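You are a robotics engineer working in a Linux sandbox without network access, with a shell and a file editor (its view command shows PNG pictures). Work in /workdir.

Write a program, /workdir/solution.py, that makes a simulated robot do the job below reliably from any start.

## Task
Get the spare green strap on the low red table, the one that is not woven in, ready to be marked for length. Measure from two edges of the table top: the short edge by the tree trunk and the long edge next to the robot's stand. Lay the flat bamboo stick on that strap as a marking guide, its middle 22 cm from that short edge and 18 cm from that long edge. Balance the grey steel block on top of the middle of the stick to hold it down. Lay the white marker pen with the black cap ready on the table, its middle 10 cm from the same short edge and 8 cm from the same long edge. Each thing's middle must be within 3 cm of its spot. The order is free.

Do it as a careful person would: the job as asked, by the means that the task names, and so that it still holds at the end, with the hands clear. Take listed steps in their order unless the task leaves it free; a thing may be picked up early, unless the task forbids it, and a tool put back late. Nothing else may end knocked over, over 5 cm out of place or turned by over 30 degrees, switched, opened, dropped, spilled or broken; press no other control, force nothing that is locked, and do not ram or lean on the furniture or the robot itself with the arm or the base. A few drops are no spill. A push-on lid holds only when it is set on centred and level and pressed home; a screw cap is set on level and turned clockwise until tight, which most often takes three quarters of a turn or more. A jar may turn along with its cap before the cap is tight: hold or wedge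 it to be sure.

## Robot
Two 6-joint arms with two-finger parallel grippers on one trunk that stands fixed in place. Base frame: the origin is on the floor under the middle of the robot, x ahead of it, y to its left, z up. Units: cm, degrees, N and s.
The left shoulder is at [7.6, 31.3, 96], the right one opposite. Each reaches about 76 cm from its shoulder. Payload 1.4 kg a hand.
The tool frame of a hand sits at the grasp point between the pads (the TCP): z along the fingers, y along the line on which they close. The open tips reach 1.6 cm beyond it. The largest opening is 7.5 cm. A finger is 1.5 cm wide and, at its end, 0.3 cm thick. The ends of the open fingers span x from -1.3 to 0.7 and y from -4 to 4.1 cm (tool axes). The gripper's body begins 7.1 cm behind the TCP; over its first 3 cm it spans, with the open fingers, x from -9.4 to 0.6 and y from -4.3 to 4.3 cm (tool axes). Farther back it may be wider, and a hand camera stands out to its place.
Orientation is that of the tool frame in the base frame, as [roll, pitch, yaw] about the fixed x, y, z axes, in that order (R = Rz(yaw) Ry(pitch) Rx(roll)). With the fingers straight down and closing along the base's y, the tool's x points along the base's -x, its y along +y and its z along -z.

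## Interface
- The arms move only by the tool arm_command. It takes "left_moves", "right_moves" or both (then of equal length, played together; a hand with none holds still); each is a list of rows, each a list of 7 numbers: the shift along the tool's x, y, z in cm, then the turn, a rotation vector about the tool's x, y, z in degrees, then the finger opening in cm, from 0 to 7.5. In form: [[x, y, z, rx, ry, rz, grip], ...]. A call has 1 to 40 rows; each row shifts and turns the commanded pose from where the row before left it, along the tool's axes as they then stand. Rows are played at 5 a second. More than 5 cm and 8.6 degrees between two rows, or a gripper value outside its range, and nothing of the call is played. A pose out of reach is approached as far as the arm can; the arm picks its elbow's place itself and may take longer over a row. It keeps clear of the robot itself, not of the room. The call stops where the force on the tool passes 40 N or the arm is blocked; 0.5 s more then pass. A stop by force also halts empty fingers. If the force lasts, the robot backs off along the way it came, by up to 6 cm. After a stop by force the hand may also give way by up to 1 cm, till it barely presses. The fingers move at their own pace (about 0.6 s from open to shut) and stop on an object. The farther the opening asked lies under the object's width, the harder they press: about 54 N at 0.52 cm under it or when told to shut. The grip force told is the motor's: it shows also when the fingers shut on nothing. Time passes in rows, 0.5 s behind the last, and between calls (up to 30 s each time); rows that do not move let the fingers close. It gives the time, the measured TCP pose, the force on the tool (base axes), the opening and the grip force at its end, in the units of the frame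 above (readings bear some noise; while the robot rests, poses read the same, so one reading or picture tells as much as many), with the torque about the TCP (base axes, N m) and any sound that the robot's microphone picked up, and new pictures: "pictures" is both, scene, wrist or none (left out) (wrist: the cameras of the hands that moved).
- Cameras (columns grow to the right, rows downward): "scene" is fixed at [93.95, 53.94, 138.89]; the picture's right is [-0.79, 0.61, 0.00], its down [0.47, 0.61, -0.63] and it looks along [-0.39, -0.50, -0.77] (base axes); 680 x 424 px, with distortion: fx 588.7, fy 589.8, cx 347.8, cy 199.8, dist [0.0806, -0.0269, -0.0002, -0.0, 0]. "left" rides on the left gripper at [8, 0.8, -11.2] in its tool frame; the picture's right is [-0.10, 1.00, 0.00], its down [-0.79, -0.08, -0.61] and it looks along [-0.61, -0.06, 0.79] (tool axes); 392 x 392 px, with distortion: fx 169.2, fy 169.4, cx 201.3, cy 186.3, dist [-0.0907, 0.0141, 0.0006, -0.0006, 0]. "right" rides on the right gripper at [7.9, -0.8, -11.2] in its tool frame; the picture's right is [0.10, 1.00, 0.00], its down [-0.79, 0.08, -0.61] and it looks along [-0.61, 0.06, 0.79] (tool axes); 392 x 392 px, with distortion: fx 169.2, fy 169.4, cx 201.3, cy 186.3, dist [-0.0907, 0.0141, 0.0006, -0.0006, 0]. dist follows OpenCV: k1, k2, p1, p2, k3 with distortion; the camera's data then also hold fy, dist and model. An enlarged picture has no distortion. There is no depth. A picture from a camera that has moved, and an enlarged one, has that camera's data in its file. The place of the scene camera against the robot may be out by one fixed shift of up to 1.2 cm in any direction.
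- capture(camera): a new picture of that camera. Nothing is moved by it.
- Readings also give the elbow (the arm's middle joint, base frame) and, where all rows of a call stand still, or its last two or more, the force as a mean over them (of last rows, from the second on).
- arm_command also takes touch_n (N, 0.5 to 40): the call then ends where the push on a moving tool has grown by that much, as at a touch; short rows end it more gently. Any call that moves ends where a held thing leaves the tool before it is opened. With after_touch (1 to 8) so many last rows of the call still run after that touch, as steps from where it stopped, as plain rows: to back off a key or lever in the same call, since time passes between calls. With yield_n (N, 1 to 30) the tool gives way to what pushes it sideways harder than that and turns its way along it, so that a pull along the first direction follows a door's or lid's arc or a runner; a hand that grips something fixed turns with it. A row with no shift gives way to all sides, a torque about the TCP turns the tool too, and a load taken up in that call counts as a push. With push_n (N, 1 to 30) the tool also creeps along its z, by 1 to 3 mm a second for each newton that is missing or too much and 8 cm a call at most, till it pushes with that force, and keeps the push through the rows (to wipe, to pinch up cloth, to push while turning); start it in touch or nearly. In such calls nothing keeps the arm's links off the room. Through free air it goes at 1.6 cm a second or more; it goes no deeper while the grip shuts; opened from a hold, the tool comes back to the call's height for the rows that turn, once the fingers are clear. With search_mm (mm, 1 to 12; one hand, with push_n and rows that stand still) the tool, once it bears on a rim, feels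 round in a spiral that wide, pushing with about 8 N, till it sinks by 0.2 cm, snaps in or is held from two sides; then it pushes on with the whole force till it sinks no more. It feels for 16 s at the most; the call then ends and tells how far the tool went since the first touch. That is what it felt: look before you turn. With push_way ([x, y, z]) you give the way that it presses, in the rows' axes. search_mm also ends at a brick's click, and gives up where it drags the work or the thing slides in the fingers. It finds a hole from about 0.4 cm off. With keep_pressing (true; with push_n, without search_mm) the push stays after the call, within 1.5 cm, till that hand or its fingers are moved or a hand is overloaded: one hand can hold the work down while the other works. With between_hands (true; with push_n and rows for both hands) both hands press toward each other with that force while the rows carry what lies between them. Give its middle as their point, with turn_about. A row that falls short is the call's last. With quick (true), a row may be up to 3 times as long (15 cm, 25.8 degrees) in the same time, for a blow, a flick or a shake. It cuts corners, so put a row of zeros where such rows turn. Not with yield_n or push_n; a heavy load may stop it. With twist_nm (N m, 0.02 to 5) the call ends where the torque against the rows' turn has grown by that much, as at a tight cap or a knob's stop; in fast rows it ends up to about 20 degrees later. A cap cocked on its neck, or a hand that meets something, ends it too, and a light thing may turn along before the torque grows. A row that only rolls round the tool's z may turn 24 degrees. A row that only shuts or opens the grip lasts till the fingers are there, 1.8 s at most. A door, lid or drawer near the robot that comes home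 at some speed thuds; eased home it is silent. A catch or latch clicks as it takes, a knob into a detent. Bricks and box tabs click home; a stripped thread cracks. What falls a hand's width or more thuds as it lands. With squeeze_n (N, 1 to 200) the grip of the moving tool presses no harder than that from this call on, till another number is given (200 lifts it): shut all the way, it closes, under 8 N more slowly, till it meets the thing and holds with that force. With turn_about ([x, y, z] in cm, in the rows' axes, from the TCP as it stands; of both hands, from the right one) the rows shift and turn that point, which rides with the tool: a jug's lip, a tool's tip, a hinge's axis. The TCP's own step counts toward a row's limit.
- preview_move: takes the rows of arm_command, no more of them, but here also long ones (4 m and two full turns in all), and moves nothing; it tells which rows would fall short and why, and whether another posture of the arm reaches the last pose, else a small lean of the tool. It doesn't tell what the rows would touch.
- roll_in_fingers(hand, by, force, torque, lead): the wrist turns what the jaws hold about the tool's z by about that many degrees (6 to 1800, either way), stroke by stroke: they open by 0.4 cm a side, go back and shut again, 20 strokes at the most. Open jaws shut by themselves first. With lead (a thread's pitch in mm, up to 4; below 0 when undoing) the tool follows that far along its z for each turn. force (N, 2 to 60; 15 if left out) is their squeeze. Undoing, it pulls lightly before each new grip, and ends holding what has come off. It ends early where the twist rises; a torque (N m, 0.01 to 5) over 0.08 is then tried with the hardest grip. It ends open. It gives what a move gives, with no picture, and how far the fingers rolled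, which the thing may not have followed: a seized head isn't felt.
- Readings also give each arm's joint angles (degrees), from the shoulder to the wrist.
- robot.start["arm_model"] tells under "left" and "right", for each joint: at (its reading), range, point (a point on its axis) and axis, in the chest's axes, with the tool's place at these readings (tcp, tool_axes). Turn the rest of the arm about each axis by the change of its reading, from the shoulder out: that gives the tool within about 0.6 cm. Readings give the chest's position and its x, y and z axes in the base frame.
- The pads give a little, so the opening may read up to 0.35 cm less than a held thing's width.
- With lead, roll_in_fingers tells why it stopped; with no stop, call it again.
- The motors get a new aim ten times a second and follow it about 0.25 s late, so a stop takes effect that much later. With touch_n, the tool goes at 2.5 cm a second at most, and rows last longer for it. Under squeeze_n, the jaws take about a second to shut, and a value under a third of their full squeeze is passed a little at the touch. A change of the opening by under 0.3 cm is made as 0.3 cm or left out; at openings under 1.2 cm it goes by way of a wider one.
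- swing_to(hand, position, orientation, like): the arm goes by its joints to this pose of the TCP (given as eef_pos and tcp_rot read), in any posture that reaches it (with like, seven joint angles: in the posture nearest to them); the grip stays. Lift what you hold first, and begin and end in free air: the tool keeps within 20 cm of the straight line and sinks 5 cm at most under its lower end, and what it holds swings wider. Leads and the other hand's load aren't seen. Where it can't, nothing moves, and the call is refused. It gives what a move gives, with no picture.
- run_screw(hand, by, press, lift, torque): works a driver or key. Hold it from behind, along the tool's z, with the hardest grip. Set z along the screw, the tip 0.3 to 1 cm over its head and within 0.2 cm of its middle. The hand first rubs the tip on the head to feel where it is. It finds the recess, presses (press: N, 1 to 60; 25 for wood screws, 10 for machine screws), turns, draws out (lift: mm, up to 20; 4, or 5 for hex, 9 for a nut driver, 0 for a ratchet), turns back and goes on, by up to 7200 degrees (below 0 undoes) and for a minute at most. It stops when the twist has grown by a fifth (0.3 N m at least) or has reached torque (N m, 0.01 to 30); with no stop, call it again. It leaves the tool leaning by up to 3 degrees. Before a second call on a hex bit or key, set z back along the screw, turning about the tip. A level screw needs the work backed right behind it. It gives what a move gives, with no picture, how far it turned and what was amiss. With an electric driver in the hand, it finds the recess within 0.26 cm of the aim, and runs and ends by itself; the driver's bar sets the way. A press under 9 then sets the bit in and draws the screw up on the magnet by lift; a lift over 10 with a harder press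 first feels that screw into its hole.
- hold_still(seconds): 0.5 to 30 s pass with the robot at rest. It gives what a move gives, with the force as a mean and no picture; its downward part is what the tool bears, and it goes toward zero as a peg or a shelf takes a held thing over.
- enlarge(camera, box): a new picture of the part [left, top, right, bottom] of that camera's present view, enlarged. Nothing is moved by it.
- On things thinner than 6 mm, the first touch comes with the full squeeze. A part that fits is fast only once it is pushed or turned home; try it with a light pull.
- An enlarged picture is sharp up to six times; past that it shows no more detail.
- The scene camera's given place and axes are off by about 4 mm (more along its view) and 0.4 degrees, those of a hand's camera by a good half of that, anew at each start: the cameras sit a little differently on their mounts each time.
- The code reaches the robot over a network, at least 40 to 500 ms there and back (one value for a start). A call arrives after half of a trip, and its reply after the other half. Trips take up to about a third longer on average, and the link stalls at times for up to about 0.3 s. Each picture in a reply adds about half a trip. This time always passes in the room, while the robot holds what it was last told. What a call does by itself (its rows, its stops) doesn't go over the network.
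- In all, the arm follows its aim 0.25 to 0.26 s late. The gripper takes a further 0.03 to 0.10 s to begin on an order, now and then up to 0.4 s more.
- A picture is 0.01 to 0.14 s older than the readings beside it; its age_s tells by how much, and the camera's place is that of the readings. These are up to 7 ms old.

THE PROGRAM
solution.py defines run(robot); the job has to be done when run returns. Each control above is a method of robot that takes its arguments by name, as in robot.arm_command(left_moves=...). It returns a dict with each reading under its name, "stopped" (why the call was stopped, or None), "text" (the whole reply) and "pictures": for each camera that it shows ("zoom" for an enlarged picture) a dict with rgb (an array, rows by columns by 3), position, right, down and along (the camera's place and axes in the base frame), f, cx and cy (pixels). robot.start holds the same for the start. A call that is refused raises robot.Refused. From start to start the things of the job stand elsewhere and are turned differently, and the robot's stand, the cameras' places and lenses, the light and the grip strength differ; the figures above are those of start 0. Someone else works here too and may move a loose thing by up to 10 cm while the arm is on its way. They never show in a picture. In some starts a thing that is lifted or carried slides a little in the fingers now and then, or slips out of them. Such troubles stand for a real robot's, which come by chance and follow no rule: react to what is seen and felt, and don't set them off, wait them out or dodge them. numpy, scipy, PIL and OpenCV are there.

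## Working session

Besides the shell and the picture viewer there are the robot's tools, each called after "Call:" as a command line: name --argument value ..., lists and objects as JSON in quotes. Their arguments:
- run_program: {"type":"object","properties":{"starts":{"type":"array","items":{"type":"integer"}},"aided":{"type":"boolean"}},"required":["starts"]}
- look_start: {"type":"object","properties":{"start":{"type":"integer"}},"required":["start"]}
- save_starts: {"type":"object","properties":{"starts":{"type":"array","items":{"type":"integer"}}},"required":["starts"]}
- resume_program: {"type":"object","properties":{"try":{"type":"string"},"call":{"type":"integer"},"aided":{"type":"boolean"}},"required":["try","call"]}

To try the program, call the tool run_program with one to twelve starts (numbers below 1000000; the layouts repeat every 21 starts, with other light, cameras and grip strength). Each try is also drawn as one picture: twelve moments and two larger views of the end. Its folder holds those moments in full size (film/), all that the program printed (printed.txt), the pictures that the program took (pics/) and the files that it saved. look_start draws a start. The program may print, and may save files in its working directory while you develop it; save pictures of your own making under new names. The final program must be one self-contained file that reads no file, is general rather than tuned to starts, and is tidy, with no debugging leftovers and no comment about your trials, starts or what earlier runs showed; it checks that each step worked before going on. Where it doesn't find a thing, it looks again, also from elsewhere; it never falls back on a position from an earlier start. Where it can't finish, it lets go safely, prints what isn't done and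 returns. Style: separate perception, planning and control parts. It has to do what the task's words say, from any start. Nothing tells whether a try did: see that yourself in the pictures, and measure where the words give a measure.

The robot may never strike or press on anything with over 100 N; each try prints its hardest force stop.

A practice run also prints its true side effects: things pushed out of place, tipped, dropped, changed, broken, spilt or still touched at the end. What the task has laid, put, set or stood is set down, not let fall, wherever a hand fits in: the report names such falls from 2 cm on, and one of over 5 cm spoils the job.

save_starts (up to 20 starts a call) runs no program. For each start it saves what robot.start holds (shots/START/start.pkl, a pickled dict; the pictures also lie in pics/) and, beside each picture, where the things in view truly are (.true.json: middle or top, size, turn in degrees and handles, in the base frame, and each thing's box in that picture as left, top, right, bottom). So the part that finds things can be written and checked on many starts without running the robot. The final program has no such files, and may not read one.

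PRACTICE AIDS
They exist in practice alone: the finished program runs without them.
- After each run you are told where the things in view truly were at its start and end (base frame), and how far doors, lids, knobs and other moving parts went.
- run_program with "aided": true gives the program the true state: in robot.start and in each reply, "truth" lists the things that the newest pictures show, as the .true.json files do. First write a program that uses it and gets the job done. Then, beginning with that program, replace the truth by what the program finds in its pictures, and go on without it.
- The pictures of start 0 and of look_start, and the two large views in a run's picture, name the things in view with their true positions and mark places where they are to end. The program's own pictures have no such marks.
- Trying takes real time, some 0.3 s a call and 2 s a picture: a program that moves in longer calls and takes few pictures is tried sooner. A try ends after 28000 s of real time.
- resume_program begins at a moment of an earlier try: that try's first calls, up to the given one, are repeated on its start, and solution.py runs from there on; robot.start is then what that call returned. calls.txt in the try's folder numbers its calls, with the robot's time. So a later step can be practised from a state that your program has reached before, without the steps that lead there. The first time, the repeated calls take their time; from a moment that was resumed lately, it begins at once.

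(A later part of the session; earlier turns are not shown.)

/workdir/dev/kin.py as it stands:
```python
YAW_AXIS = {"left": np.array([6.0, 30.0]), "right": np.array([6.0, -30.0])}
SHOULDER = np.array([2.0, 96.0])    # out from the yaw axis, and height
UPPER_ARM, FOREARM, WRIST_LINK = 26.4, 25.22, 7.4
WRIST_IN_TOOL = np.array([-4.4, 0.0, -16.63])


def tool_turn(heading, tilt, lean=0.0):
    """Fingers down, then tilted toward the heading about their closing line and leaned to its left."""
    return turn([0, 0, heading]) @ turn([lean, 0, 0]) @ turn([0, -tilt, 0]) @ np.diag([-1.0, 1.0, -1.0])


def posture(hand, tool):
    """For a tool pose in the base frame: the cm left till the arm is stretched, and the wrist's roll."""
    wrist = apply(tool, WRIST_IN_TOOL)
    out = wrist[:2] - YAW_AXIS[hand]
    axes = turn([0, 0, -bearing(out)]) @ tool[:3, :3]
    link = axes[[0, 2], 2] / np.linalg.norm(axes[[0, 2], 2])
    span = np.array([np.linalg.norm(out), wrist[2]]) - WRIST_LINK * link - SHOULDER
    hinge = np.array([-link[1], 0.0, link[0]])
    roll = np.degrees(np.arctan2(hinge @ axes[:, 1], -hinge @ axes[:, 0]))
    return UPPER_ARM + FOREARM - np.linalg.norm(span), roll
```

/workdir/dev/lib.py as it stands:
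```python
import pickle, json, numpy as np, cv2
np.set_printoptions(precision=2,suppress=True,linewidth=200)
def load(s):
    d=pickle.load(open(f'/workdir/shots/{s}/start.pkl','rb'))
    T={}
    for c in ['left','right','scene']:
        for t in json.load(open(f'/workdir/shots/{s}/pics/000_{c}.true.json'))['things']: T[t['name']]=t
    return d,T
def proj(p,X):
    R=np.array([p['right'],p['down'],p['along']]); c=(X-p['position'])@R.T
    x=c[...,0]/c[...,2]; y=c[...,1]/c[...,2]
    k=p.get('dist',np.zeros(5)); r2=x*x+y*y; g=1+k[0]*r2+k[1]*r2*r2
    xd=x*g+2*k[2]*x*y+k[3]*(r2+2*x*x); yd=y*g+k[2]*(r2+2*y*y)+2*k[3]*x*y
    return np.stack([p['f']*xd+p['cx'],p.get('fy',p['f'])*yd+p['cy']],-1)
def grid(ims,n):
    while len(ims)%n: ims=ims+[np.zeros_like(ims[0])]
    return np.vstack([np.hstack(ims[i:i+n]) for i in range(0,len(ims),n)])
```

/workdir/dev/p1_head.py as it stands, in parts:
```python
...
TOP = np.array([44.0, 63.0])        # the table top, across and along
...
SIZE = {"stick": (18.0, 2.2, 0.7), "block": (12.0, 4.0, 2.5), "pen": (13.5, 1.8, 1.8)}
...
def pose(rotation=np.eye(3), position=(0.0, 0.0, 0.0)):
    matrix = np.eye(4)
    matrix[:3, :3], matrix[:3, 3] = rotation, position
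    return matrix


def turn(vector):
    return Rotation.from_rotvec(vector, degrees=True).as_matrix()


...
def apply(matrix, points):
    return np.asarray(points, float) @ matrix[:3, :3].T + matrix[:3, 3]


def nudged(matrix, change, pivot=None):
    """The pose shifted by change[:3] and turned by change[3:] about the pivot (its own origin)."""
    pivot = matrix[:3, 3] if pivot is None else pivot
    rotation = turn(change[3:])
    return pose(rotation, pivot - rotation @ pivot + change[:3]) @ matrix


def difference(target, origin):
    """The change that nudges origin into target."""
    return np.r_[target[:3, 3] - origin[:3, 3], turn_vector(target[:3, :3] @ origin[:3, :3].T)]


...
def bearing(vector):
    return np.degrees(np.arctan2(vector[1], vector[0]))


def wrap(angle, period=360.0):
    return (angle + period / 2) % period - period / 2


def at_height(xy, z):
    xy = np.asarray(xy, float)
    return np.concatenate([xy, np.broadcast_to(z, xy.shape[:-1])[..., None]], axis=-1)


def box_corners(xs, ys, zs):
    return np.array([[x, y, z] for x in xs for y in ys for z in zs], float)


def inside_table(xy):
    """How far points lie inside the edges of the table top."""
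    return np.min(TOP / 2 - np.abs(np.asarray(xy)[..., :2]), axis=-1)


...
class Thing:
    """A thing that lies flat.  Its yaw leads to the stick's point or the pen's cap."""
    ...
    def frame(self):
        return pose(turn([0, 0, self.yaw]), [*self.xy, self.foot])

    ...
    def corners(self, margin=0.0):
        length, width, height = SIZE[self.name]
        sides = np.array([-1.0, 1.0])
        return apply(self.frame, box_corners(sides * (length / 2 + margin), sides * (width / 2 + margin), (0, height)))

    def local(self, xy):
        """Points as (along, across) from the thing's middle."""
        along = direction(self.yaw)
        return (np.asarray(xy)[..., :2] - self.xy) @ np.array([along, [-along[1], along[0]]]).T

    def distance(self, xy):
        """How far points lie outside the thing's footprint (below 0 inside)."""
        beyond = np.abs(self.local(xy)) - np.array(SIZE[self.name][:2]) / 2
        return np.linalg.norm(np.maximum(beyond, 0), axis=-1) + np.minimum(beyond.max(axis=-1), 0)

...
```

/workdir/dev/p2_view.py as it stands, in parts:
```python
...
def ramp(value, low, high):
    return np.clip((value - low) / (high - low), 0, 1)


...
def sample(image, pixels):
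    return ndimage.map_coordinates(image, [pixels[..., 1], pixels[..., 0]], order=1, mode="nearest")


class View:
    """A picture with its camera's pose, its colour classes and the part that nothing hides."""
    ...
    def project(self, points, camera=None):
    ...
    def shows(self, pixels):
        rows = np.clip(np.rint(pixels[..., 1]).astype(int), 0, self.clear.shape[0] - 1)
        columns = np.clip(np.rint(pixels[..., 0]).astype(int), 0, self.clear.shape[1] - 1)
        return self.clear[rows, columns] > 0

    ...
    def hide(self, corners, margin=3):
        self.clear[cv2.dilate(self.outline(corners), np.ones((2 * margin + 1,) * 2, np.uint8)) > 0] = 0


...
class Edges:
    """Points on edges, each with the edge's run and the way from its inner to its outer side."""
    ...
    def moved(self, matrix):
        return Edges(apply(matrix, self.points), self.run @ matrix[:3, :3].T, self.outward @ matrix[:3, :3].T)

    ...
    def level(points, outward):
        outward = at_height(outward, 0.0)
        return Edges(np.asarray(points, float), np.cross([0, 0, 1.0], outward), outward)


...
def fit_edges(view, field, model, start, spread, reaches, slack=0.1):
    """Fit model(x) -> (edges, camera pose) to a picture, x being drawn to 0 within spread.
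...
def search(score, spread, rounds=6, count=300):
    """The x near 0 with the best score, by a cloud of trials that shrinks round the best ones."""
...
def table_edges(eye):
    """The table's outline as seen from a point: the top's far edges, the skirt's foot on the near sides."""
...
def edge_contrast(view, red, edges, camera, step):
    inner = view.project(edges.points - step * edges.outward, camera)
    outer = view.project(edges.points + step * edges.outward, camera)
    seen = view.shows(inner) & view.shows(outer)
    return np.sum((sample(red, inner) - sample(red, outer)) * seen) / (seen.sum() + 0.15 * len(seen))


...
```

Call:
run_program --starts '[3,29,14]' --aided true

```text
start 3: the program ran to its end; ended at 52 s after 23 calls; force stops 0; side effects: none; picture: runs/006_start3/film.png
truly, at the start (base frame, cm): bamboo packing stick middle [49.3, 4.1, 52.3], turned -180.0 degrees; red table top top [60.0, -20.0, 52.0], turned 88.0 degrees; steel weight middle [45.9, -10.6, 53.3], turned 90.0 degrees; marker pen middle [40.5, -31.1, 52.9], turned 90.0 degrees; spare strap on the red table middle [54.5, -10.3, 52.1], its own corners [[41.2, -15.7, 52.1], [65.9, -7.4, 52.1], [78.4, -0.4, 52.3], [29.5, -16.7, 52.5]], 100% lying open; low table middle [60.0, -20.0, 26.0], turned 88.0 degrees; second long strap on the red table middle [63.7, -30.8, 52.1], its own corners [[39.4, -35.6, 52.0], [88.4, -29.1, 52.3], [83.7, -27.9, 52.1], [55.7, -30.5, 52.1]], 100% lying open; fourth long strap on the red table middle [66.1, -26.5, 52.1], its own corners [[42.5, -28.4, 52.1], [89.8, -26.3, 51.9], [89.8, -24.8, 51.9], [42.5, -26.9, 52.1]], 100% lying open; far cross strap on the red table middle [66.8, -33.8, 52.2], its own corners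 [[68.4, -46.5, 52.0], [67.4, -23.7, 52.2], [64.2, -7.0, 52.2], [65.7, -60.5, 52.7]], 100% lying open; first long strap on the red table middle [67.6, -31.9, 52.1], its own corners [[44.7, -35.3, 52.0], [90.7, -30.3, 51.5], [90.6, -28.8, 51.5], [44.6, -33.8, 52.0]], 100% lying open; third long strap on the red table middle [69.2, -28.3, 52.6], its own corners [[47.4, -30.6, 52.7], [91.2, -28.8, 52.8], [81.5, -27.0, 52.8], [54.3, -28.3, 52.7]], 100% lying open
truly, at the end (base frame, cm): bamboo packing stick middle [49.3, 4.1, 52.3], turned -180.0 degrees; red table top top [60.0, -20.0, 52.0], turned 88.0 degrees; steel weight middle [45.9, -10.6, 53.3], turned 90.0 degrees; marker pen middle [40.5, -31.1, 52.9], turned 90.0 degrees; second long strap on the red table middle [63.7, -30.8, 52.1], its own corners [[39.4, -35.6, 52.0], [88.4, -29.1, 52.3], [83.7, -27.9, 52.1], [55.7, -30.5, 52.1]], 100% lying open; spare strap on the red table middle [54.5, -10.3, 52.1], its own corners [[41.2, -15.7, 52.1], [65.9, -7.4, 52.1], [78.4, -0.4, 52.3], [29.5, -16.7, 52.5]], 100% lying open; low table middle [60.0, -20.0, 26.0], turned 88.0 degrees; far cross strap on the red table middle [66.8, -33.8, 52.2], its own corners [[68.4, -46.5, 52.0], [67.4, -23.7, 52.2], [64.2, -7.0, 52.2], [65.7, -60.5, 52.7]], 100% lying open; fourth long strap on the red table middle [66.1, -26.5, 52.1], its own corners [[42.5, -28.4, 52.1], [89.8, -26.3, 51.9], [89.8, -24.8, 51.9], [42.5, -26.9, 52.1]], 100% lying open

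start 29: the program ran to its end; ended at 50 s after 23 calls; force stops 0; side effects: none; picture: runs/006_start29/film.png
truly, at the start (base frame, cm): bamboo packing stick middle [65.0, 16.1, 52.3], turned -180.0 degrees; red table top top [55.0, -5.0, 52.0], turned 88.0 degrees; steel weight middle [38.4, 15.7, 53.2], turned 90.0 degrees; marker pen middle [55.1, -26.3, 52.9], turned 90.0 degrees; spare strap on the red table middle [49.5, 4.7, 52.1], its own corners [[36.2, -0.7, 52.0], [60.9, 7.6, 52.0], [73.4, 14.6, 52.3], [24.5, -1.7, 52.4]], 100% lying open; second long strap on the red table middle [58.7, -15.8, 52.1], its own corners [[34.4, -20.6, 52.1], [83.4, -14.1, 52.3], [78.7, -12.9, 52.1], [50.7, -15.5, 52.1]], 100% lying open; fourth long strap on the red table middle [61.1, -11.6, 52.1], its own corners [[37.5, -13.4, 52.1], [84.8, -11.4, 51.9], [84.8, -9.9, 51.9], [37.4, -11.9, 52.1]], 100% lying open; low table middle [55.0, -5.0, 26.0], turned 88.0 degrees; far cross strap on the red table middle [61.8, -18.8, 52.2], its own corners [[63.4, -31.5, 52.0], [62.4, -8.7, 52.2], [59.2, 8.0, 52.2], [60.7, -45.6, 52.7]], 100% lying open; first long strap on the red table middle [62.6, -17.0, 52.1], its own corners [[39.7, -20.3, 52.0], [85.7, -15.3, 51.5], [85.6, -13.8, 51.5], [39.5, -18.8, 52.0]], 100% lying open; third long strap on the red table middle [64.2, -13.4, 52.6], its own corners [[42.4, -15.6, 52.7], [86.2, -13.8, 52.8], [76.5, -12.0, 52.8], [49.3, -13.3, 52.7]], 100% lying open; middle cross strap on the red table middle [64.8, -15.7, 52.1], its own corners [[65.9, -35.3, 52.1], [64.8, 3.9, 52.3], [63.4, 3.9, 52.3], [64.4, -35.3, 52.1]], 100% lying open; near cross strap on the red table middle [68.0, -12.9, 52.3], its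 own corners [[70.5, -31.7, 52.1], [67.1, 6.7, 52.2], [64.2, 13.2, 54.1], [69.1, -39.5, 52.9]], 100% lying open
truly, at the end (base frame, cm): bamboo packing stick middle [65.0, 16.1, 52.3], turned -180.0 degrees; red table top top [55.0, -5.0, 52.0], turned 88.0 degrees; steel weight middle [38.4, 15.7, 53.2], turned 90.0 degrees; marker pen middle [55.1, -26.3, 52.9], turned 90.0 degrees; second long strap on the red table middle [58.7, -15.8, 52.1], its own corners [[34.4, -20.6, 52.1], [83.4, -14.1, 52.3], [78.7, -12.9, 52.1], [50.7, -15.5, 52.1]], 100% lying open; far cross strap on the red table middle [61.8, -18.8, 52.2], its own corners [[63.4, -31.5, 52.0], [62.4, -8.7, 52.2], [59.2, 8.0, 52.2], [60.7, -45.6, 52.7]], 100% lying open; spare strap on the red table middle [49.5, 4.7, 52.1], its own corners [[36.2, -0.7, 52.0], [60.9, 7.6, 52.0], [73.4, 14.6, 52.3], [24.5, -1.7, 52.4]], 100% lying open; first long strap on the red table middle [62.6, -17.0, 52.1], its own corners [[39.7, -20.3, 52.0], [85.7, -15.3, 51.5], [85.6, -13.8, 51.5], [39.5, -18.8, 52.0]], 100% lying open

start 14: the program ran to its end; ended at 49 s after 23 calls; force stops 0; side effects: none; picture: runs/006_start14/film.png
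truly, at the start (base frame, cm): bamboo packing stick middle [68.1, 16.4, 52.3], turned 180.0 degrees; red table top top [60.0, -10.0, 52.0], turned 88.0 degrees; steel weight middle [52.8, 2.8, 53.3], turned 90.0 degrees; marker pen middle [58.2, -36.1, 52.9], turned 90.0 degrees; spare strap on the red table middle [54.5, -0.3, 52.1], its own corners [[41.2, -5.7, 52.0], [65.9, 2.6, 52.1], [78.4, 9.6, 52.3], [29.5, -6.7, 52.4]], 100% lying open; second long strap on the red table middle [63.7, -20.8, 52.1], its own corners [[39.4, -25.6, 52.1], [88.4, -19.1, 52.3], [83.7, -17.9, 52.1], [55.7, -20.5, 52.1]], 100% lying open; low table middle [60.0, -10.0, 26.0], turned 88.0 degrees; fourth long strap on the red table middle [66.1, -16.6, 52.1], its own corners [[42.5, -18.4, 52.1], [89.8, -16.4, 51.9], [89.8, -14.9, 51.9], [42.4, -16.9, 52.1]], 100% lying open; far cross strap on the red table middle [66.8, -23.8, 52.2], its own corners [[68.4, -36.5, 52.0], [67.4, -13.7, 52.2], [64.2, 3.0, 52.2], [65.7, -50.6, 52.7]], 100% lying open; first long strap on the red table middle [67.6, -22.0, 52.1], its own corners [[44.7, -25.3, 52.0], [90.7, -20.3, 51.5], [90.6, -18.8, 51.5], [44.5, -23.8, 52.0]], 100% lying open; third long strap on the red table middle [69.2, -18.4, 52.6], its own corners [[47.4, -20.6, 52.7], [91.2, -18.8, 52.8], [81.5, -17.0, 52.8], [54.3, -18.3, 52.7]], 100% lying open; middle cross strap on the red table middle [69.8, -20.7, 52.1], its own corners [[70.9, -40.3, 52.1], [69.8, -1.1, 52.3], [68.4, -1.1, 52.3], [69.4, -40.3, 52.1]], 100% lying open; near cross strap on the red table middle [73.0, -17.9, 52.3], its own corners [[75.5, -36.7, 52.1], [72.1, 1.7, 52.2], [69.2, 8.2, 54.1], [74.1, -44.5, 52.9]], 100% lying open
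truly, at the end (base frame, cm): bamboo packing stick middle [68.1, 16.4, 52.3], turned 180.0 degrees; red table top top [60.0, -10.0, 52.0], turned 88.0 degrees; steel weight middle [52.8, 2.8, 53.3], turned 90.0 degrees; marker pen middle [58.2, -36.1, 52.9], turned 90.0 degrees; second long strap on the red table middle [63.7, -20.8, 52.1], its own corners [[39.4, -25.6, 52.1], [88.4, -19.1, 52.3], [83.7, -17.9, 52.1], [55.7, -20.5, 52.1]], 100% lying open
```

```bash
cd /workdir/dev; cat > p3_hand.py <<'E'

def hand_parts(opening):
    """The two fingers and the gripper's body, each as the corners of a convex solid in the tool's frame."""
    inner = opening / 2
    fingers = [np.vstack([box_corners((-0.9, 0.4), side * np.array([inner, inner + 0.3]), (1.6,)),
                          box_corners((-5.8, -0.2), side * np.array([inner - 0.3, inner + 3.6]), (-6.6,))])
               for side in (-1, 1)]
    return fingers + [box_corners((-9.4, 0.8), (-6.5, 6.5), (-7.1, -16.0))]


def settle_view(view, landmarks, pivot, spread):
    """Correct a hand camera's pose, as read, so that the table's edges and straps fall where they are."""
    guess, red = view.pose, view.colour["red"]
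    landmarks = landmarks + table_edges(view.eye)
    landmarks = landmarks[(landmarks.points - view.eye) @ guess[:3, 2] > 3.0]
    few = landmarks[::max(len(landmarks.points) // 250, 1)]
    soft = cv2.GaussianBlur(red, (0, 0), 1.5)

    def model(x):
        return landmarks, nudged(guess, x, pivot)

    def score(x):
        camera = nudged(guess, x, pivot)
        return sum(edge_contrast(view, soft, few, camera, step) for step in (0.6, 2.0)) - 0.01 * np.sum((x / spread) ** 2)

    trials = [fit_edges(view, red, model, x, spread, (1.2, 0.9, 0.7, 0.5, 0.4), slack=0.12)
              for x in (np.zeros(6), search(score, spread))]
    x, quality = max(trials, key=lambda trial: trial[1])
    view.pose = nudged(guess, x, pivot)
    return quality


class Plan:
    """A raster over the table top, for pictures redrawn as seen from straight above."""
    CELL = 0.2
    xs, ys = (np.arange(-half, half, 0.2) for half in TOP / 2 + 4)
    xy = np.stack(np.meshgrid(xs, ys, indexing="ij"), axis=-1)

    @classmethod
    def draw(cls, view, names, z):
        """The named colour classes at level z, and how well the view shows each cell."""
        points = at_height(cls.xy, z)
        pixels = view.project(points).astype(np.float32)
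        ray = view.eye - points
        weight = view.shows(pixels) * view.focal[0] * ray[..., 2] / np.sum(ray ** 2, axis=-1)
        return [cv2.remap(view.colour[name], pixels, None, cv2.INTER_LINEAR) for name in names], weight.astype(np.float32) ** 2

    @classmethod
    def merge(cls, views, names, z):
        drawn = [cls.draw(view, names, z) for view in views]
        total = sum(weight for _, weight in drawn)
        return [sum(layers[k] * weight for layers, weight in drawn) / (total + 1e-6) for k in range(len(names))], total > 1.0

    @classmethod
    def at(cls, layer, xy):
        return sample(layer, (np.asarray(xy)[..., ::-1] - [cls.ys[0], cls.xs[0]]) / cls.CELL)


def strap_edges(views, things):
    """The straps' edges on the table top, as landmarks for the hand cameras."""
    (red,), seen = Plan.merge(views, ["red"], 0.1)
    red = cv2.GaussianBlur(red, (0, 0), 1.0)
    rise = np.stack(np.gradient(red, Plan.CELL), axis=-1)
    steep = np.linalg.norm(rise, axis=-1)
    usable = ndimage.binary_erosion(seen, iterations=4) & (inside_table(Plan.xy) > 1.5)
    for thing in things:
        usable &= thing.distance(Plan.xy) > 1.0 + SIZE[thing.name][2]
    cells = np.argwhere(usable & (np.abs(red - 0.5) < 0.15) & (steep > 0.7))
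    cells = tuple(cells[np.unique(cells // 4, axis=0, return_index=True)[1]].T)
    outward = -rise[cells] / steep[cells][:, None]
    return Edges.level(at_height(Plan.xy[cells] + outward * ((red[cells] - 0.5) / steep[cells])[:, None], 0.1), outward)

E
cat p1_head.py p2_view.py p3_hand.py kin.py > sol.py
cat >> lib.py <<'E'
import sol
from scipy.spatial.transform import Rotation
def read(r,h): return sol.pose(Rotation.from_euler('xyz',r[h+'_tcp_rot'],degrees=True).as_matrix(),r[h+'_eef_pos'])
NAMES={'stick':'bamboo packing stick','block':'steel weight','pen':'marker pen'}
def truth_things(T,F):
    Fi=np.linalg.inv(F); out={}
    for k,n in NAMES.items():
        if n in T:
            t=T[n]; out[k]=sol.Thing(k,sol.apply(Fi,t['centre'])[:2],t['yaw']-sol.bearing(F[:2,0]))
    return out
def handview(r,h,F):
    v=sol.View(r['pictures'][h]); Fi=np.linalg.inv(F); v.pose=Fi@v.pose; tool=Fi@read(r,h)
    for part in sol.hand_parts(r[h+'_grip_width']): v.hide(sol.apply(tool,part))
    return v,tool
def draw(v,edges,extra=()):
    im=v.rgb[:,:,::-1].copy(); im[v.clear==0]=im[v.clear==0]*0.7+np.array([70,0,0])
    for p in v.project(edges.points):
        if abs(p).max()<1e4: cv2.circle(im,tuple(np.rint(p).astype(int)),0,(255,255,0),-1)
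    for t in extra:
        P=v.project(t.corners()[[1,3,7,5]]); cv2.polylines(im,[np.rint(P*8).astype(np.int32)],True,(255,0,0),1,cv2.LINE_AA,3)
    return im
E
cat > t_reg.py <<'E'
from lib import *; import sys,time
for run in sys.argv[1:]:
    L=pickle.load(open(f'/workdir/runs/{run}/log.pkl','rb')); st=L[0][3]; T={t['name']:t for t in st['truth']}
    tt=T['red table top']; F=sol.pose(sol.turn([0,0,tt['yaw']-90]),tt['top']); things=truth_things(T,F)
    none=sol.Edges(*[np.zeros((0,3))]*3); views=[]; ims=[]; marks=none
    print(run)
    for tag,h,B,r in L[1:]:
        if h not in r['pictures']: continue
        if tag!='s' and marks is none: marks=sol.strap_edges(views,things.values()); print(len(marks.points))
        v,tool=handview(r,h,F); c0=v.pose; t0=time.time()
        q=sol.settle_view(v,marks,tool[:3,3],np.array([1,1,1,3.5,3.5,3.5]))
        true=v.pose@np.linalg.inv(c0)@tool; d=sol.difference(true,tool)
        print(f'{tag:6s}{h:6s} q {q:.2f} err',d,'in tool',tool[:3,:3].T@d[3:],np.round(r[h+'_joint angles']).astype(int)[[0,1,3,4,5,6]])
        if tag=='s': views.append(v)
        ims.append(draw(v,marks+sol.table_edges(v.eye),things.values()))
    cv2.imwrite(f'w_{run}.png',grid([ims[i] for i in (0,1,4,6,8,10,12,13,15,16)],5))
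E
python3 t_reg.py 006_start3 006_start29 006_start14
```

```text
006_start3
s     left   q 0.94 err [ 0.21 -0.08  0.18  3.28 -0.2  -0.66] in tool [-3.1  -0.28  1.23] [36 65 56 51 95 36]
s     right  q 0.92 err [-0.9   0.48 -0.21 -0.18  2.12  1.31] in tool [-0.13  2.12 -1.32] [ -6  41 102  26  89  -6]
389
s2    right  q 0.93 err [-1.05  0.25 -0.15  0.19  1.54  0.8 ] in tool [-0.18  1.54 -0.81] [-6 64 56 65 90 -6]
s2    left   q 0.96 err [ 0.08 -0.19 -0.16  3.29 -0.79 -1.14] in tool [-3.34 -0.9   0.9 ] [31 72 40 72 88 31]
stick left   q 0.82 err [0.14 0.46 0.32 3.24 0.36 0.07] in tool [-2.83  0.24  1.6 ] [ 37  65  96  -7 107  34]
stick left   q 0.69 err [ 0.19  0.7   0.31  3.11  0.65 -0.1 ] in tool [-2.67  0.55  1.65] [ 38  73  92 -10 108  34]
stick left   q 0.59 err [ 0.17  0.62  0.25  3.11  0.42 -0.36] in tool [-2.53  0.31  1.86] [ 37  78  88 -11 108  34]
stick left   q 0.78 err [ 0.15  0.54  0.3   3.18  0.48 -0.1 ] in tool [-2.73  0.38  1.67] [ 37  67  95  -7 108  34]
block left   q 0.91 err [ 0.14  0.18 -0.48  3.26 -0.55  0.27] in tool [-0.73  3.24  0.02] [ 44  88  39  38  76 -44]
block left   q 0.92 err [ 0.24  0.24 -0.36  3.07 -0.46  0.12] in tool [-0.58  3.05  0.13] [ 44  92  40  33  76 -44]
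goal  left   q 0.88 err [ 0.05  0.11 -0.23  3.29 -0.04 -0.18] in tool [-2.42  1.53  1.63] [40 90 40 19 94  8]
goal  right  q 0.89 err [ 0.05 -1.08 -0.94 -2.2   1.69  0.84] in tool [ 0.62  2.49 -1.36] [21 71 75  3 88 -3]
goal  right  q 0.89 err [ 0.19 -1.08 -0.89 -2.22  2.04  0.95] in tool [ 0.47  2.82 -1.36] [21 80 69  1 88 -3]
block right  q 0.94 err [ 0.2  -1.47 -0.26 -1.3   2.28  1.  ] in tool [-2.51  1.25 -0.15] [ 24  69  86  17  72 -64]
pen   right  q 0.90 err [-0.11  0.22 -0.22  0.23  3.45  1.34] in tool [ 2.79  0.39 -2.41] [  0  62 111   7 110  90]
pen   right  q 0.86 err [-0.11  0.33 -0.05 -0.06  3.94  1.12] in tool [ 3.33  0.11 -2.38] [  1  68 107   4 110  90]
pen   right  q 0.83 err [-0.01  0.25  0.03  0.15  2.32  1.17] in tool [-2.57 -0.24 -0.33] [ -4  64 108   8  70 -94]
park  right  q 0.84 err [-1.    0.32 -0.89  0.83  1.6   1.61] in tool [-1.17  1.56 -1.42] [-11  14 140  16  88 -12]
006_start29
s     left   q 0.90 err [-0.51 -0.8   0.47 -1.94 -3.41  5.9 ] in tool [ 1.08 -3.35 -6.15] [ 23  41 105  25  94  22]
s     right  q 0.94 err [-0.45  0.08 -0.2   0.12  0.32  0.03] in tool [-0.14  0.31 -0.  ] [ 17  37 112  22  92  17]
457
s2    right  q 0.96 err [-0.37  0.18 -0.35  0.25 -0.61 -0.49] in tool [-0.27 -0.61  0.48] [13 53 75 55 89 14]
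s2    left   q 0.96 err [-0.57 -0.83 -0.15 -0.22 -4.3   6.03] in tool [ 0.83 -4.28 -6.  ] [19 59 64 61 89 19]
stick left   q 0.87 err [-0.86 -0.08  0.78 -3.4  -3.6   5.18] in tool [ 0.5  -3.51 -6.23] [16 80 62 10 98 14]
stick left   q 0.89 err [-0.64 -0.08  0.81 -3.54 -3.39  4.66] in tool [ 0.91 -3.27 -5.85] [16 87 56  8 98 14]
stick left   q 0.88 err [-0.58  0.04  0.84 -3.72 -3.09  4.48] in tool [ 1.11 -2.97 -5.78] [16 92 50  8 98 14]
stick left   q 0.88 err [-0.72 -0.04  0.78 -3.44 -3.64  5.02] in tool [ 0.55 -3.55 -6.11] [16 80 62  8 98 14]
block left   q 0.85 err [-0.24 -0.29  0.2  -1.4  -1.38  5.9 ] in tool [-3.23 -1.5  -5.1 ] [ 21  59 113   0  72 -67]
block left   q 0.79 err [-0.31 -0.21  0.19 -1.03 -1.82  5.83] in tool [-3.65 -1.11 -4.89] [ 21  66 110  -3  72 -67]
goal  left   q 0.85 err [-0.5   0.04  0.66 -3.89 -1.61  4.83] in tool [-0.17 -3.25 -5.51] [29 73 80 -4 89 -1]
goal  right  q 0.79 err [ 0.48 -0.73 -0.66 -0.49  0.31  0.16] in tool [ 0.18  0.5  -0.28] [38 79 58 13 96 12]
goal  right  q 0.76 err [ 0.57 -0.82 -0.54 -0.45  0.98  0.24] in tool [-0.16  1.08 -0.18] [38 87 52 12 96 12]
block right  q 0.99 err [ 0.56 -0.61 -0.44 -1.21  0.93  0.05] in tool [-0.92  1.19  0.27] [ 53  87  41  35  79 -34]
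pen   right  q 0.75 err [-0.64 -0.57  0.15  1.44 -0.32 -0.34] in tool [-0.23  1.42  0.47] [  6  85  51  46 110  96]
pen   right  q 0.78 err [-0.66 -0.61  0.07  1.71  0.07 -0.27] in tool [0.1  1.72 0.26] [  6  92  44  46 110  96]
pen   right  q 0.71 err [-0.5   0.21  0.45 -0.54  0.39 -0.81] in tool [-0.12  0.54  0.9 ] [  3  85  53  40  70 -87]
park  right  q 0.92 err [-0.66  0.68 -0.28  1.23 -0.04 -0.52] in tool [-1.12 -0.11  0.72] [-11  15 139  17  88 -11]
006_start14
s     left   q 0.91 err [-0.64 -0.55  0.78 -0.55 -1.28  1.51] in tool [ 0.32 -1.27 -1.58] [26 52 82 37 94 26]
s     right  q 0.93 err [-0.77  0.3   0.3   2.29 -0.23 -3.75] in tool [-1.67 -0.3   4.07] [  8  43 101  27  91   8]
436
s2    right  q 0.97 err [-0.42  0.32  0.2   1.35 -0.91 -4.54] in tool [-1.67 -0.94  4.43] [ 6 64 54 66 90  6]
s2    left   q 0.95 err [-0.29 -0.68  0.38  0.01 -1.93  1.66] in tool [ 0.18 -1.93 -1.66] [22 71 40 72 88 22]
stick left   q 0.96 err [-1.15 -0.43  0.77 -0.69 -1.21  1.62] in tool [-0.17 -1.2  -1.76] [15 87 46 19 97 13]
stick left   q 0.96 err [-1.02 -0.28  0.77 -0.89 -1.02  1.39] in tool [ 0.12 -0.99 -1.66] [15 94 40 17 97 13]
stick left   q 0.91 err [-0.86 -0.22  0.84 -1.06 -0.9   1.18] in tool [ 0.33 -0.88 -1.56] [15 96 40 13 97 13]
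stick left   q 0.96 err [-1.06 -0.42  0.7  -0.65 -1.21  1.51] in tool [-0.15 -1.19 -1.65] [15 88 44 18 97 13]
block left   q 0.84 err [-0.34  0.54  0.28 -0.63 -0.65  1.86] in tool [-1.23 -0.64 -1.54] [ 28  88  39  42  73 -59]
block left   q 0.85 err [-0.33  0.42  0.23 -0.54 -0.6   2.06] in tool [-1.25 -0.54 -1.74] [ 28  92  39  38  73 -59]
goal  left   q 0.86 err [-0.61  0.18  0.32 -0.78 -0.73  1.42] in tool [-0.41 -1.02 -1.4 ] [31 89 42 18 90  1]
goal  right  q 0.91 err [-0.47 -0.63 -0.01  2.98  1.23 -2.85] in tool [-1.3  -0.24  4.09] [31 82 51 17 93  6]
goal  right  q 0.88 err [-0.18 -0.79 -0.23  2.82  1.1  -2.34] in tool [-1.43 -0.29  3.54] [31 92 42 16 93  5]
block right  q 0.88 err [-0.52 -1.22  0.14  1.3   2.28 -4.17] in tool [-0.7  -1.34  4.69] [ 33  88  41  39  74 -54]
pen   right  q 0.74 err [-0.23 -0.56  0.27  2.39 -2.07 -3.85] in tool [-0.73  2.25  4.38] [ -5  90  39  48 110  84]
pen   right  q 0.75 err [-0.23 -0.72  0.25  3.3  -1.98 -3.84] in tool [-0.67  3.15  4.38] [ -5  93  40  44 110  84]
pen   right  q 0.76 err [-1.04 -0.69  0.48  1.45  0.44 -5.34] in tool [ 1.43 -1.4   5.18] [ -8  91  40  51  70 -99]
park  right  q 0.89 err [-0.77  0.66  0.19  2.51 -0.92 -4.17] in tool [-1.71 -1.03  4.53] [-11  14 139  17  88 -11]
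```

View /workdir/dev/w_006_start3.png

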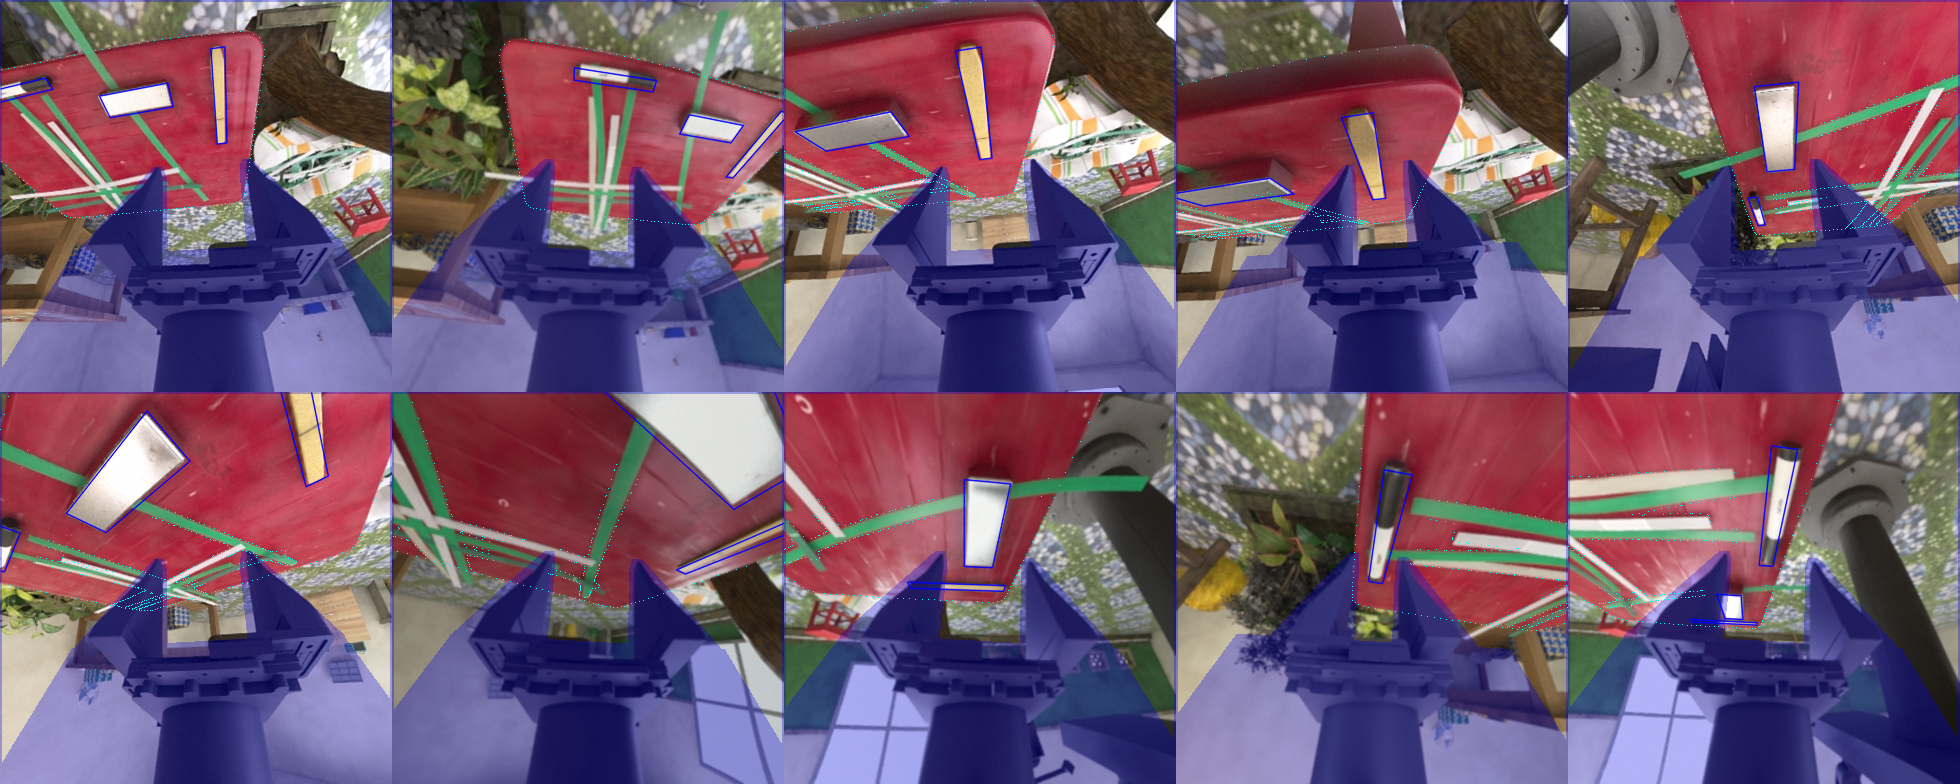

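```bash
cd /workdir/dev; cat > p4_things.py <<'E'

# How each thing looks from above: (colour class, from, to along its length).
LOOKS = {"stick": [("yellow", -9.0, 9.0)], "block": [("grey", -6.0, 6.0)],
         "pen": [("white", -5.7, 1.8), ("black", 2.3, 6.6)]}
LEAST_MATCH = 0.42


def match_thing(views, name, foot=0.0):
    """The place on the table that looks most like the thing, and how much so (1 at best)."""
    length, width, height = SIZE[name]
    parts = LOOKS[name]
    layers, seen = Plan.merge(views, [part[0] for part in parts], foot + (height if name == "block" else 0.7 * height))
    layers = [layer[::2, ::2] * seen[::2, ::2] for layer in layers]
    seen, xy = seen[::2, ::2].astype(np.float32), Plan.xy[::2, ::2]
    steps = np.arange(-28, 29) * 2 * Plan.CELL
    window = np.stack(np.meshgrid(steps, steps, indexing="ij"), axis=-1)

    def mean(layer, region, least):
        kernel = (region / region.sum()).astype(np.float32)
        total, shown = (cv2.filter2D(image, -1, kernel, borderType=cv2.BORDER_CONSTANT) for image in (layer, seen))
        return total / np.maximum(shown, least)

    best = (-1.0, None)
    for yaw in np.arange(0, 360 if name == "pen" else 180, 5.0):
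        shape = Thing(name, np.zeros(2), yaw)
        along, outside = shape.local(window)[..., 0], shape.distance(window)
        body, ring = ramp(outside, 0.0, -0.4), ramp(np.abs(outside - 1.0), 0.7, 0.3)
        scores = [mean(layer, body * (along >= start) * (along <= end), 0.3 if name == "stick" else 0.6)
                  - 0.8 * mean(layer, ring * (along > start - 1.6) * (along < end + 1.6), 0.3)
                  for layer, (_, start, end) in zip(layers, parts)]
        score = np.where(inside_table(xy) > 0, (np.min(scores, axis=0) + np.mean(scores, axis=0)) / 2, -1)
        cell = np.unravel_index(np.argmax(score), score.shape)
        if score[cell] > best[0]:
            best = (float(score[cell]), Thing(name, xy[cell], yaw, foot))
    return best[1], best[0]


def thing_edges(thing, eye):
    """The edges of a thing that stand out when seen from a point, in the thing's own frame."""
    length, width, height = SIZE[thing.name]
    eye = apply(np.linalg.inv(thing.frame), eye)
    points, outward = [], []
    for side in (-1, 1):
        facing = side * eye[1] > width / 2
        y, z = side * width / 2, 0.0 if facing and thing.name == "stick" else height
        if thing.name == "pen":
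            toward = np.arctan2(eye[1], eye[2] - height / 2)
            y, z = side * np.cos(toward) * width / 2, (1 - side * np.sin(toward)) * height / 2
        for x in np.linspace(-1, 1, 24) * (length / 2 - (2.0 if thing.name == "stick" else 0.5)):
            points.append([x, y, z])
            outward.append([0, side])
        facing = side * eye[0] > length / 2
        z = height if not facing or thing.name == "block" else 0.0
        for y in np.linspace(-1, 1, 8) * (1.5 if thing.name == "block" else 0.3):
            points.append([side * length / 2, y, z])
            outward.append([side, 0])
    return Edges.level(points, np.array(outward, float))


def fit_thing(view, thing):
    """The thing's place made exact from its edges, and the share of them that fit."""
    colour = view.colour
    field = {"stick": colour["yellow"], "block": 0.6 * colour["grey"] + 0.4 * colour["white"],
             "pen": np.maximum(colour["grey"], colour["black"])}[thing.name]
    edges = thing_edges(thing, view.eye)

    def shifted(x):
        return replace(thing, xy=thing.xy + x[:2], yaw=thing.yaw + x[2])

    x, quality = fit_edges(view, field, lambda x: (edges.moved(shifted(x).frame), view.pose), np.zeros(3),
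                           np.array([1.5, 1.5, 6.0]), (1.0, 0.8, 0.6, 0.4, 0.3), slack=0.08)
    return shifted(x), quality

E
cat p1_head.py p2_view.py p3_hand.py p4_things.py kin.py > sol.py
cat > t_det.py <<'E'
from lib import *; import sys,time,copy
def err(t,tr):
    l=tr.local(t.xy); return f'{l[0]:5.2f} {l[1]:5.2f} {sol.wrap(t.yaw-tr.yaw,180):5.1f}'
for run in sys.argv[1:]:
    L=pickle.load(open(f'/workdir/runs/{run}/log.pkl','rb')); st=L[0][3]; T={t['name']:t for t in st['truth']}
    tt=T['red table top']; F=sol.pose(sol.turn([0,0,tt['yaw']-90]),tt['top']); things=truth_things(T,F)
    none=sol.Edges(*[np.zeros((0,3))]*3); views=[]; ims=[]; marks=none
    print(run)
    for tag,h,B,r in L[1:]:
        if h not in r['pictures']: continue
        if tag!='s' and marks is none:
            marks=sol.strap_edges(views,things.values())
            for n in things:
                t0=time.time(); t,sc=sol.match_thing(views,n)
                print(' survey',n,f'{sc:.2f}',err(t,things[n]),*[f'| {q:.2f} '+err(f,things[n]) for f,q in [sol.fit_thing(v,t) for v in views]],round(time.time()-t0,1))
        v,tool=handview(r,h,F)
        q=sol.settle_view(v,marks,tool[:3,3],np.array([1,1,1,3.5,3.5,3.5]))
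        if tag=='s': views.append(v)
        if tag in things:
            t,sc=sol.match_thing([v],tag); f,q=sol.fit_thing(v,t)
            print('  ',tag,h,f'{sc:.2f}',err(t,things[tag]),f'| {q:.2f}',err(f,things[tag]))
E
python3 t_det.py 006_start3 006_start29 006_start14
```

```text
006_start3
 survey stick 0.61  0.08  0.41  -2.0 | 0.74  0.05  0.55  -1.2 | 0.12  0.08 -0.36   0.4 0.3
 survey block 0.95  0.01  0.38  -2.0 | 0.97 -0.29  0.21  -0.0 | 0.94 -0.06  0.49  -1.1 0.3
 survey pen 0.90  0.29  0.49  -2.0 | 0.95 -0.75  0.34  -0.3 | 0.92  0.15  0.53  -0.5 1.0
   stick left 0.83  0.07  0.01   3.0 | 0.70  0.06 -0.14   1.8
   stick left 0.84  0.07  0.01  -2.0 | 0.69 -0.07  0.15  -1.3
   stick left 0.80  0.07  0.01  -2.0 | 0.69 -0.14  0.21  -1.4
   stick left 0.84  0.07  0.01  -2.0 | 0.69 -0.03  0.19  -1.4
   block left 0.95 -0.40 -0.01  -2.0 | 0.96 -0.25  0.13  -0.2
   block left 0.96 -0.40 -0.01  -2.0 | 0.98 -0.22  0.12   0.1
   block right 0.97 -0.40 -0.01  -2.0 | 0.98 -0.29  0.16  -0.4
   pen right 0.88 -0.12  0.10   3.0 | 0.80 -0.12  0.23  -0.2
   pen right 0.89 -0.12  0.10  -2.0 | 0.93 -0.01  0.23  -0.3
   pen right 0.66  0.29  0.49   3.0 | 0.97  0.42  0.48  -0.6
006_start29
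 survey stick 0.62 -0.34  0.15   3.0 | 0.97 -0.47  0.23   1.1 | 0.45 -1.65  0.40   1.0 0.3
 survey block 1.00 -0.40  0.30  -2.0 | 1.00 -0.32  0.34  -0.0 | 1.00 -0.44  0.43  -0.4 0.3
 survey pen 0.87  0.21  0.84   3.0 | 0.80  0.61  0.46   0.4 | 0.98  0.08  0.49  -1.1 1.0
   stick left 0.84  0.06  0.13   3.0 | 0.88  0.11 -0.02   1.4
   stick left 0.87  0.06  0.13  -2.0 | 0.81 -0.02  0.21  -1.2
   stick left 0.87  0.06  0.13  -2.0 | 0.78 -0.13  0.21  -1.5
   stick left 0.86  0.06  0.13  -2.0 | 0.81  0.07  0.18  -0.8
   block left 0.98 -0.41 -0.10  -2.0 | 0.91 -0.40  0.01  -0.9
   block left 0.98  0.00  0.29  -2.0 | 0.89 -0.33  0.09  -0.7
   block right 0.98 -0.01 -0.11  -2.0 | 1.00  0.02  0.15  -0.5
   pen right 0.88 -0.19  0.85  -2.0 | 1.00 -0.15  0.66  -0.9
   pen right 0.90 -0.19  0.85  -2.0 | 0.95 -0.12  0.65  -0.7
   pen right 0.68  0.21  0.84  -2.0 | 0.87  0.20  0.81  -1.6
006_start14
 survey stick 0.76 -0.02  0.17   3.0 | 0.65  0.20  0.03   1.6 | 0.50 -0.26  0.08   1.2 0.3
 survey block 0.95 -0.03  0.36  -2.0 | 1.00 -0.26  0.30  -0.1 | 0.97  0.05  0.48  -0.3 0.3
 survey pen 0.81 -0.13  0.72   3.0 | 0.73  0.31  0.54  -1.9 | 0.77 -0.21  0.41  -1.4 1.0
   stick left 0.87  0.38  0.15   3.0 | 0.83  0.24 -0.09   1.9
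   stick left 0.84 -0.02  0.17  -2.0 | 0.77  0.14  0.12  -0.9
   stick left 0.83 -0.02  0.17  -2.0 | 0.77 -0.00  0.10  -1.0
   stick left 0.87  0.38  0.15   3.0 | 0.81  0.20 -0.09   1.8
   block left 0.97 -0.03  0.36  -2.0 | 1.00 -0.11  0.19  -0.2
   block left 0.96 -0.03  0.36  -2.0 | 0.93 -0.16  0.24   0.9
   block right 0.96 -0.43  0.37  -2.0 | 0.95 -0.20  0.22  -0.4
   pen right 0.90 -0.53  0.73  -2.0 | 0.86 -0.23  0.64  -0.6
   pen right 0.91 -0.53  0.73  -2.0 | 0.79 -0.29  0.71  -0.8
   pen right 0.67 -0.13  0.72   3.0 | 0.98 -0.39  0.74  -1.7
```

```bash
cd /workdir/dev; cat > t_vis.py <<'E'
from lib import *; import sys,time,copy
ims=[]
for run in sys.argv[1:]:
    L=pickle.load(open(f'/workdir/runs/{run}/log.pkl','rb')); st=L[0][3]; T={t['name']:t for t in st['truth']}
    tt=T['red table top']; F=sol.pose(sol.turn([0,0,tt['yaw']-90]),tt['top']); things=truth_things(T,F)
    none=sol.Edges(*[np.zeros((0,3))]*3); views=[];marks=none; P=[l for l in L[1:] if l[1] in l[3]['pictures']]
    for i in (0,1,5,9,15):
        tag,h,B,r=P[i]
        if tag!='s' and marks is none: marks=sol.strap_edges(views,things.values())
        v,tool=handview(r,h,F); q=sol.settle_view(v,marks,tool[:3,3],np.array([1,1,1,3.5,3.5,3.5]))
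        if tag=='s': views.append(v); continue
        t,sc=sol.match_thing([v],tag); f,q=sol.fit_thing(v,t)
        px=v.project(sol.thing_edges(f,v.eye).moved(f.frame).points); c=np.rint(px.mean(0)).astype(int); x0,y0=max(c[0]-35,0),max(c[1]-75,0)
        for im in (v.rgb[:,:,::-1],cv2.cvtColor((v.colour['yellow' if tag=='stick' else 'grey']*255).astype(np.uint8),8)):
            im=cv2.resize(im[y0:y0+150,x0:x0+70],None,fx=4,fy=4,interpolation=0)
            for p in px: cv2.circle(im,tuple(np.rint((p-[x0,y0]+.5)*4).astype(int)),1,(255,0,0),-1)
            ims.append(im)
cv2.imwrite('w.png',grid(ims,6))
E
python3 t_vis.py 006_start3 006_start14
```

```text
(no output)
```

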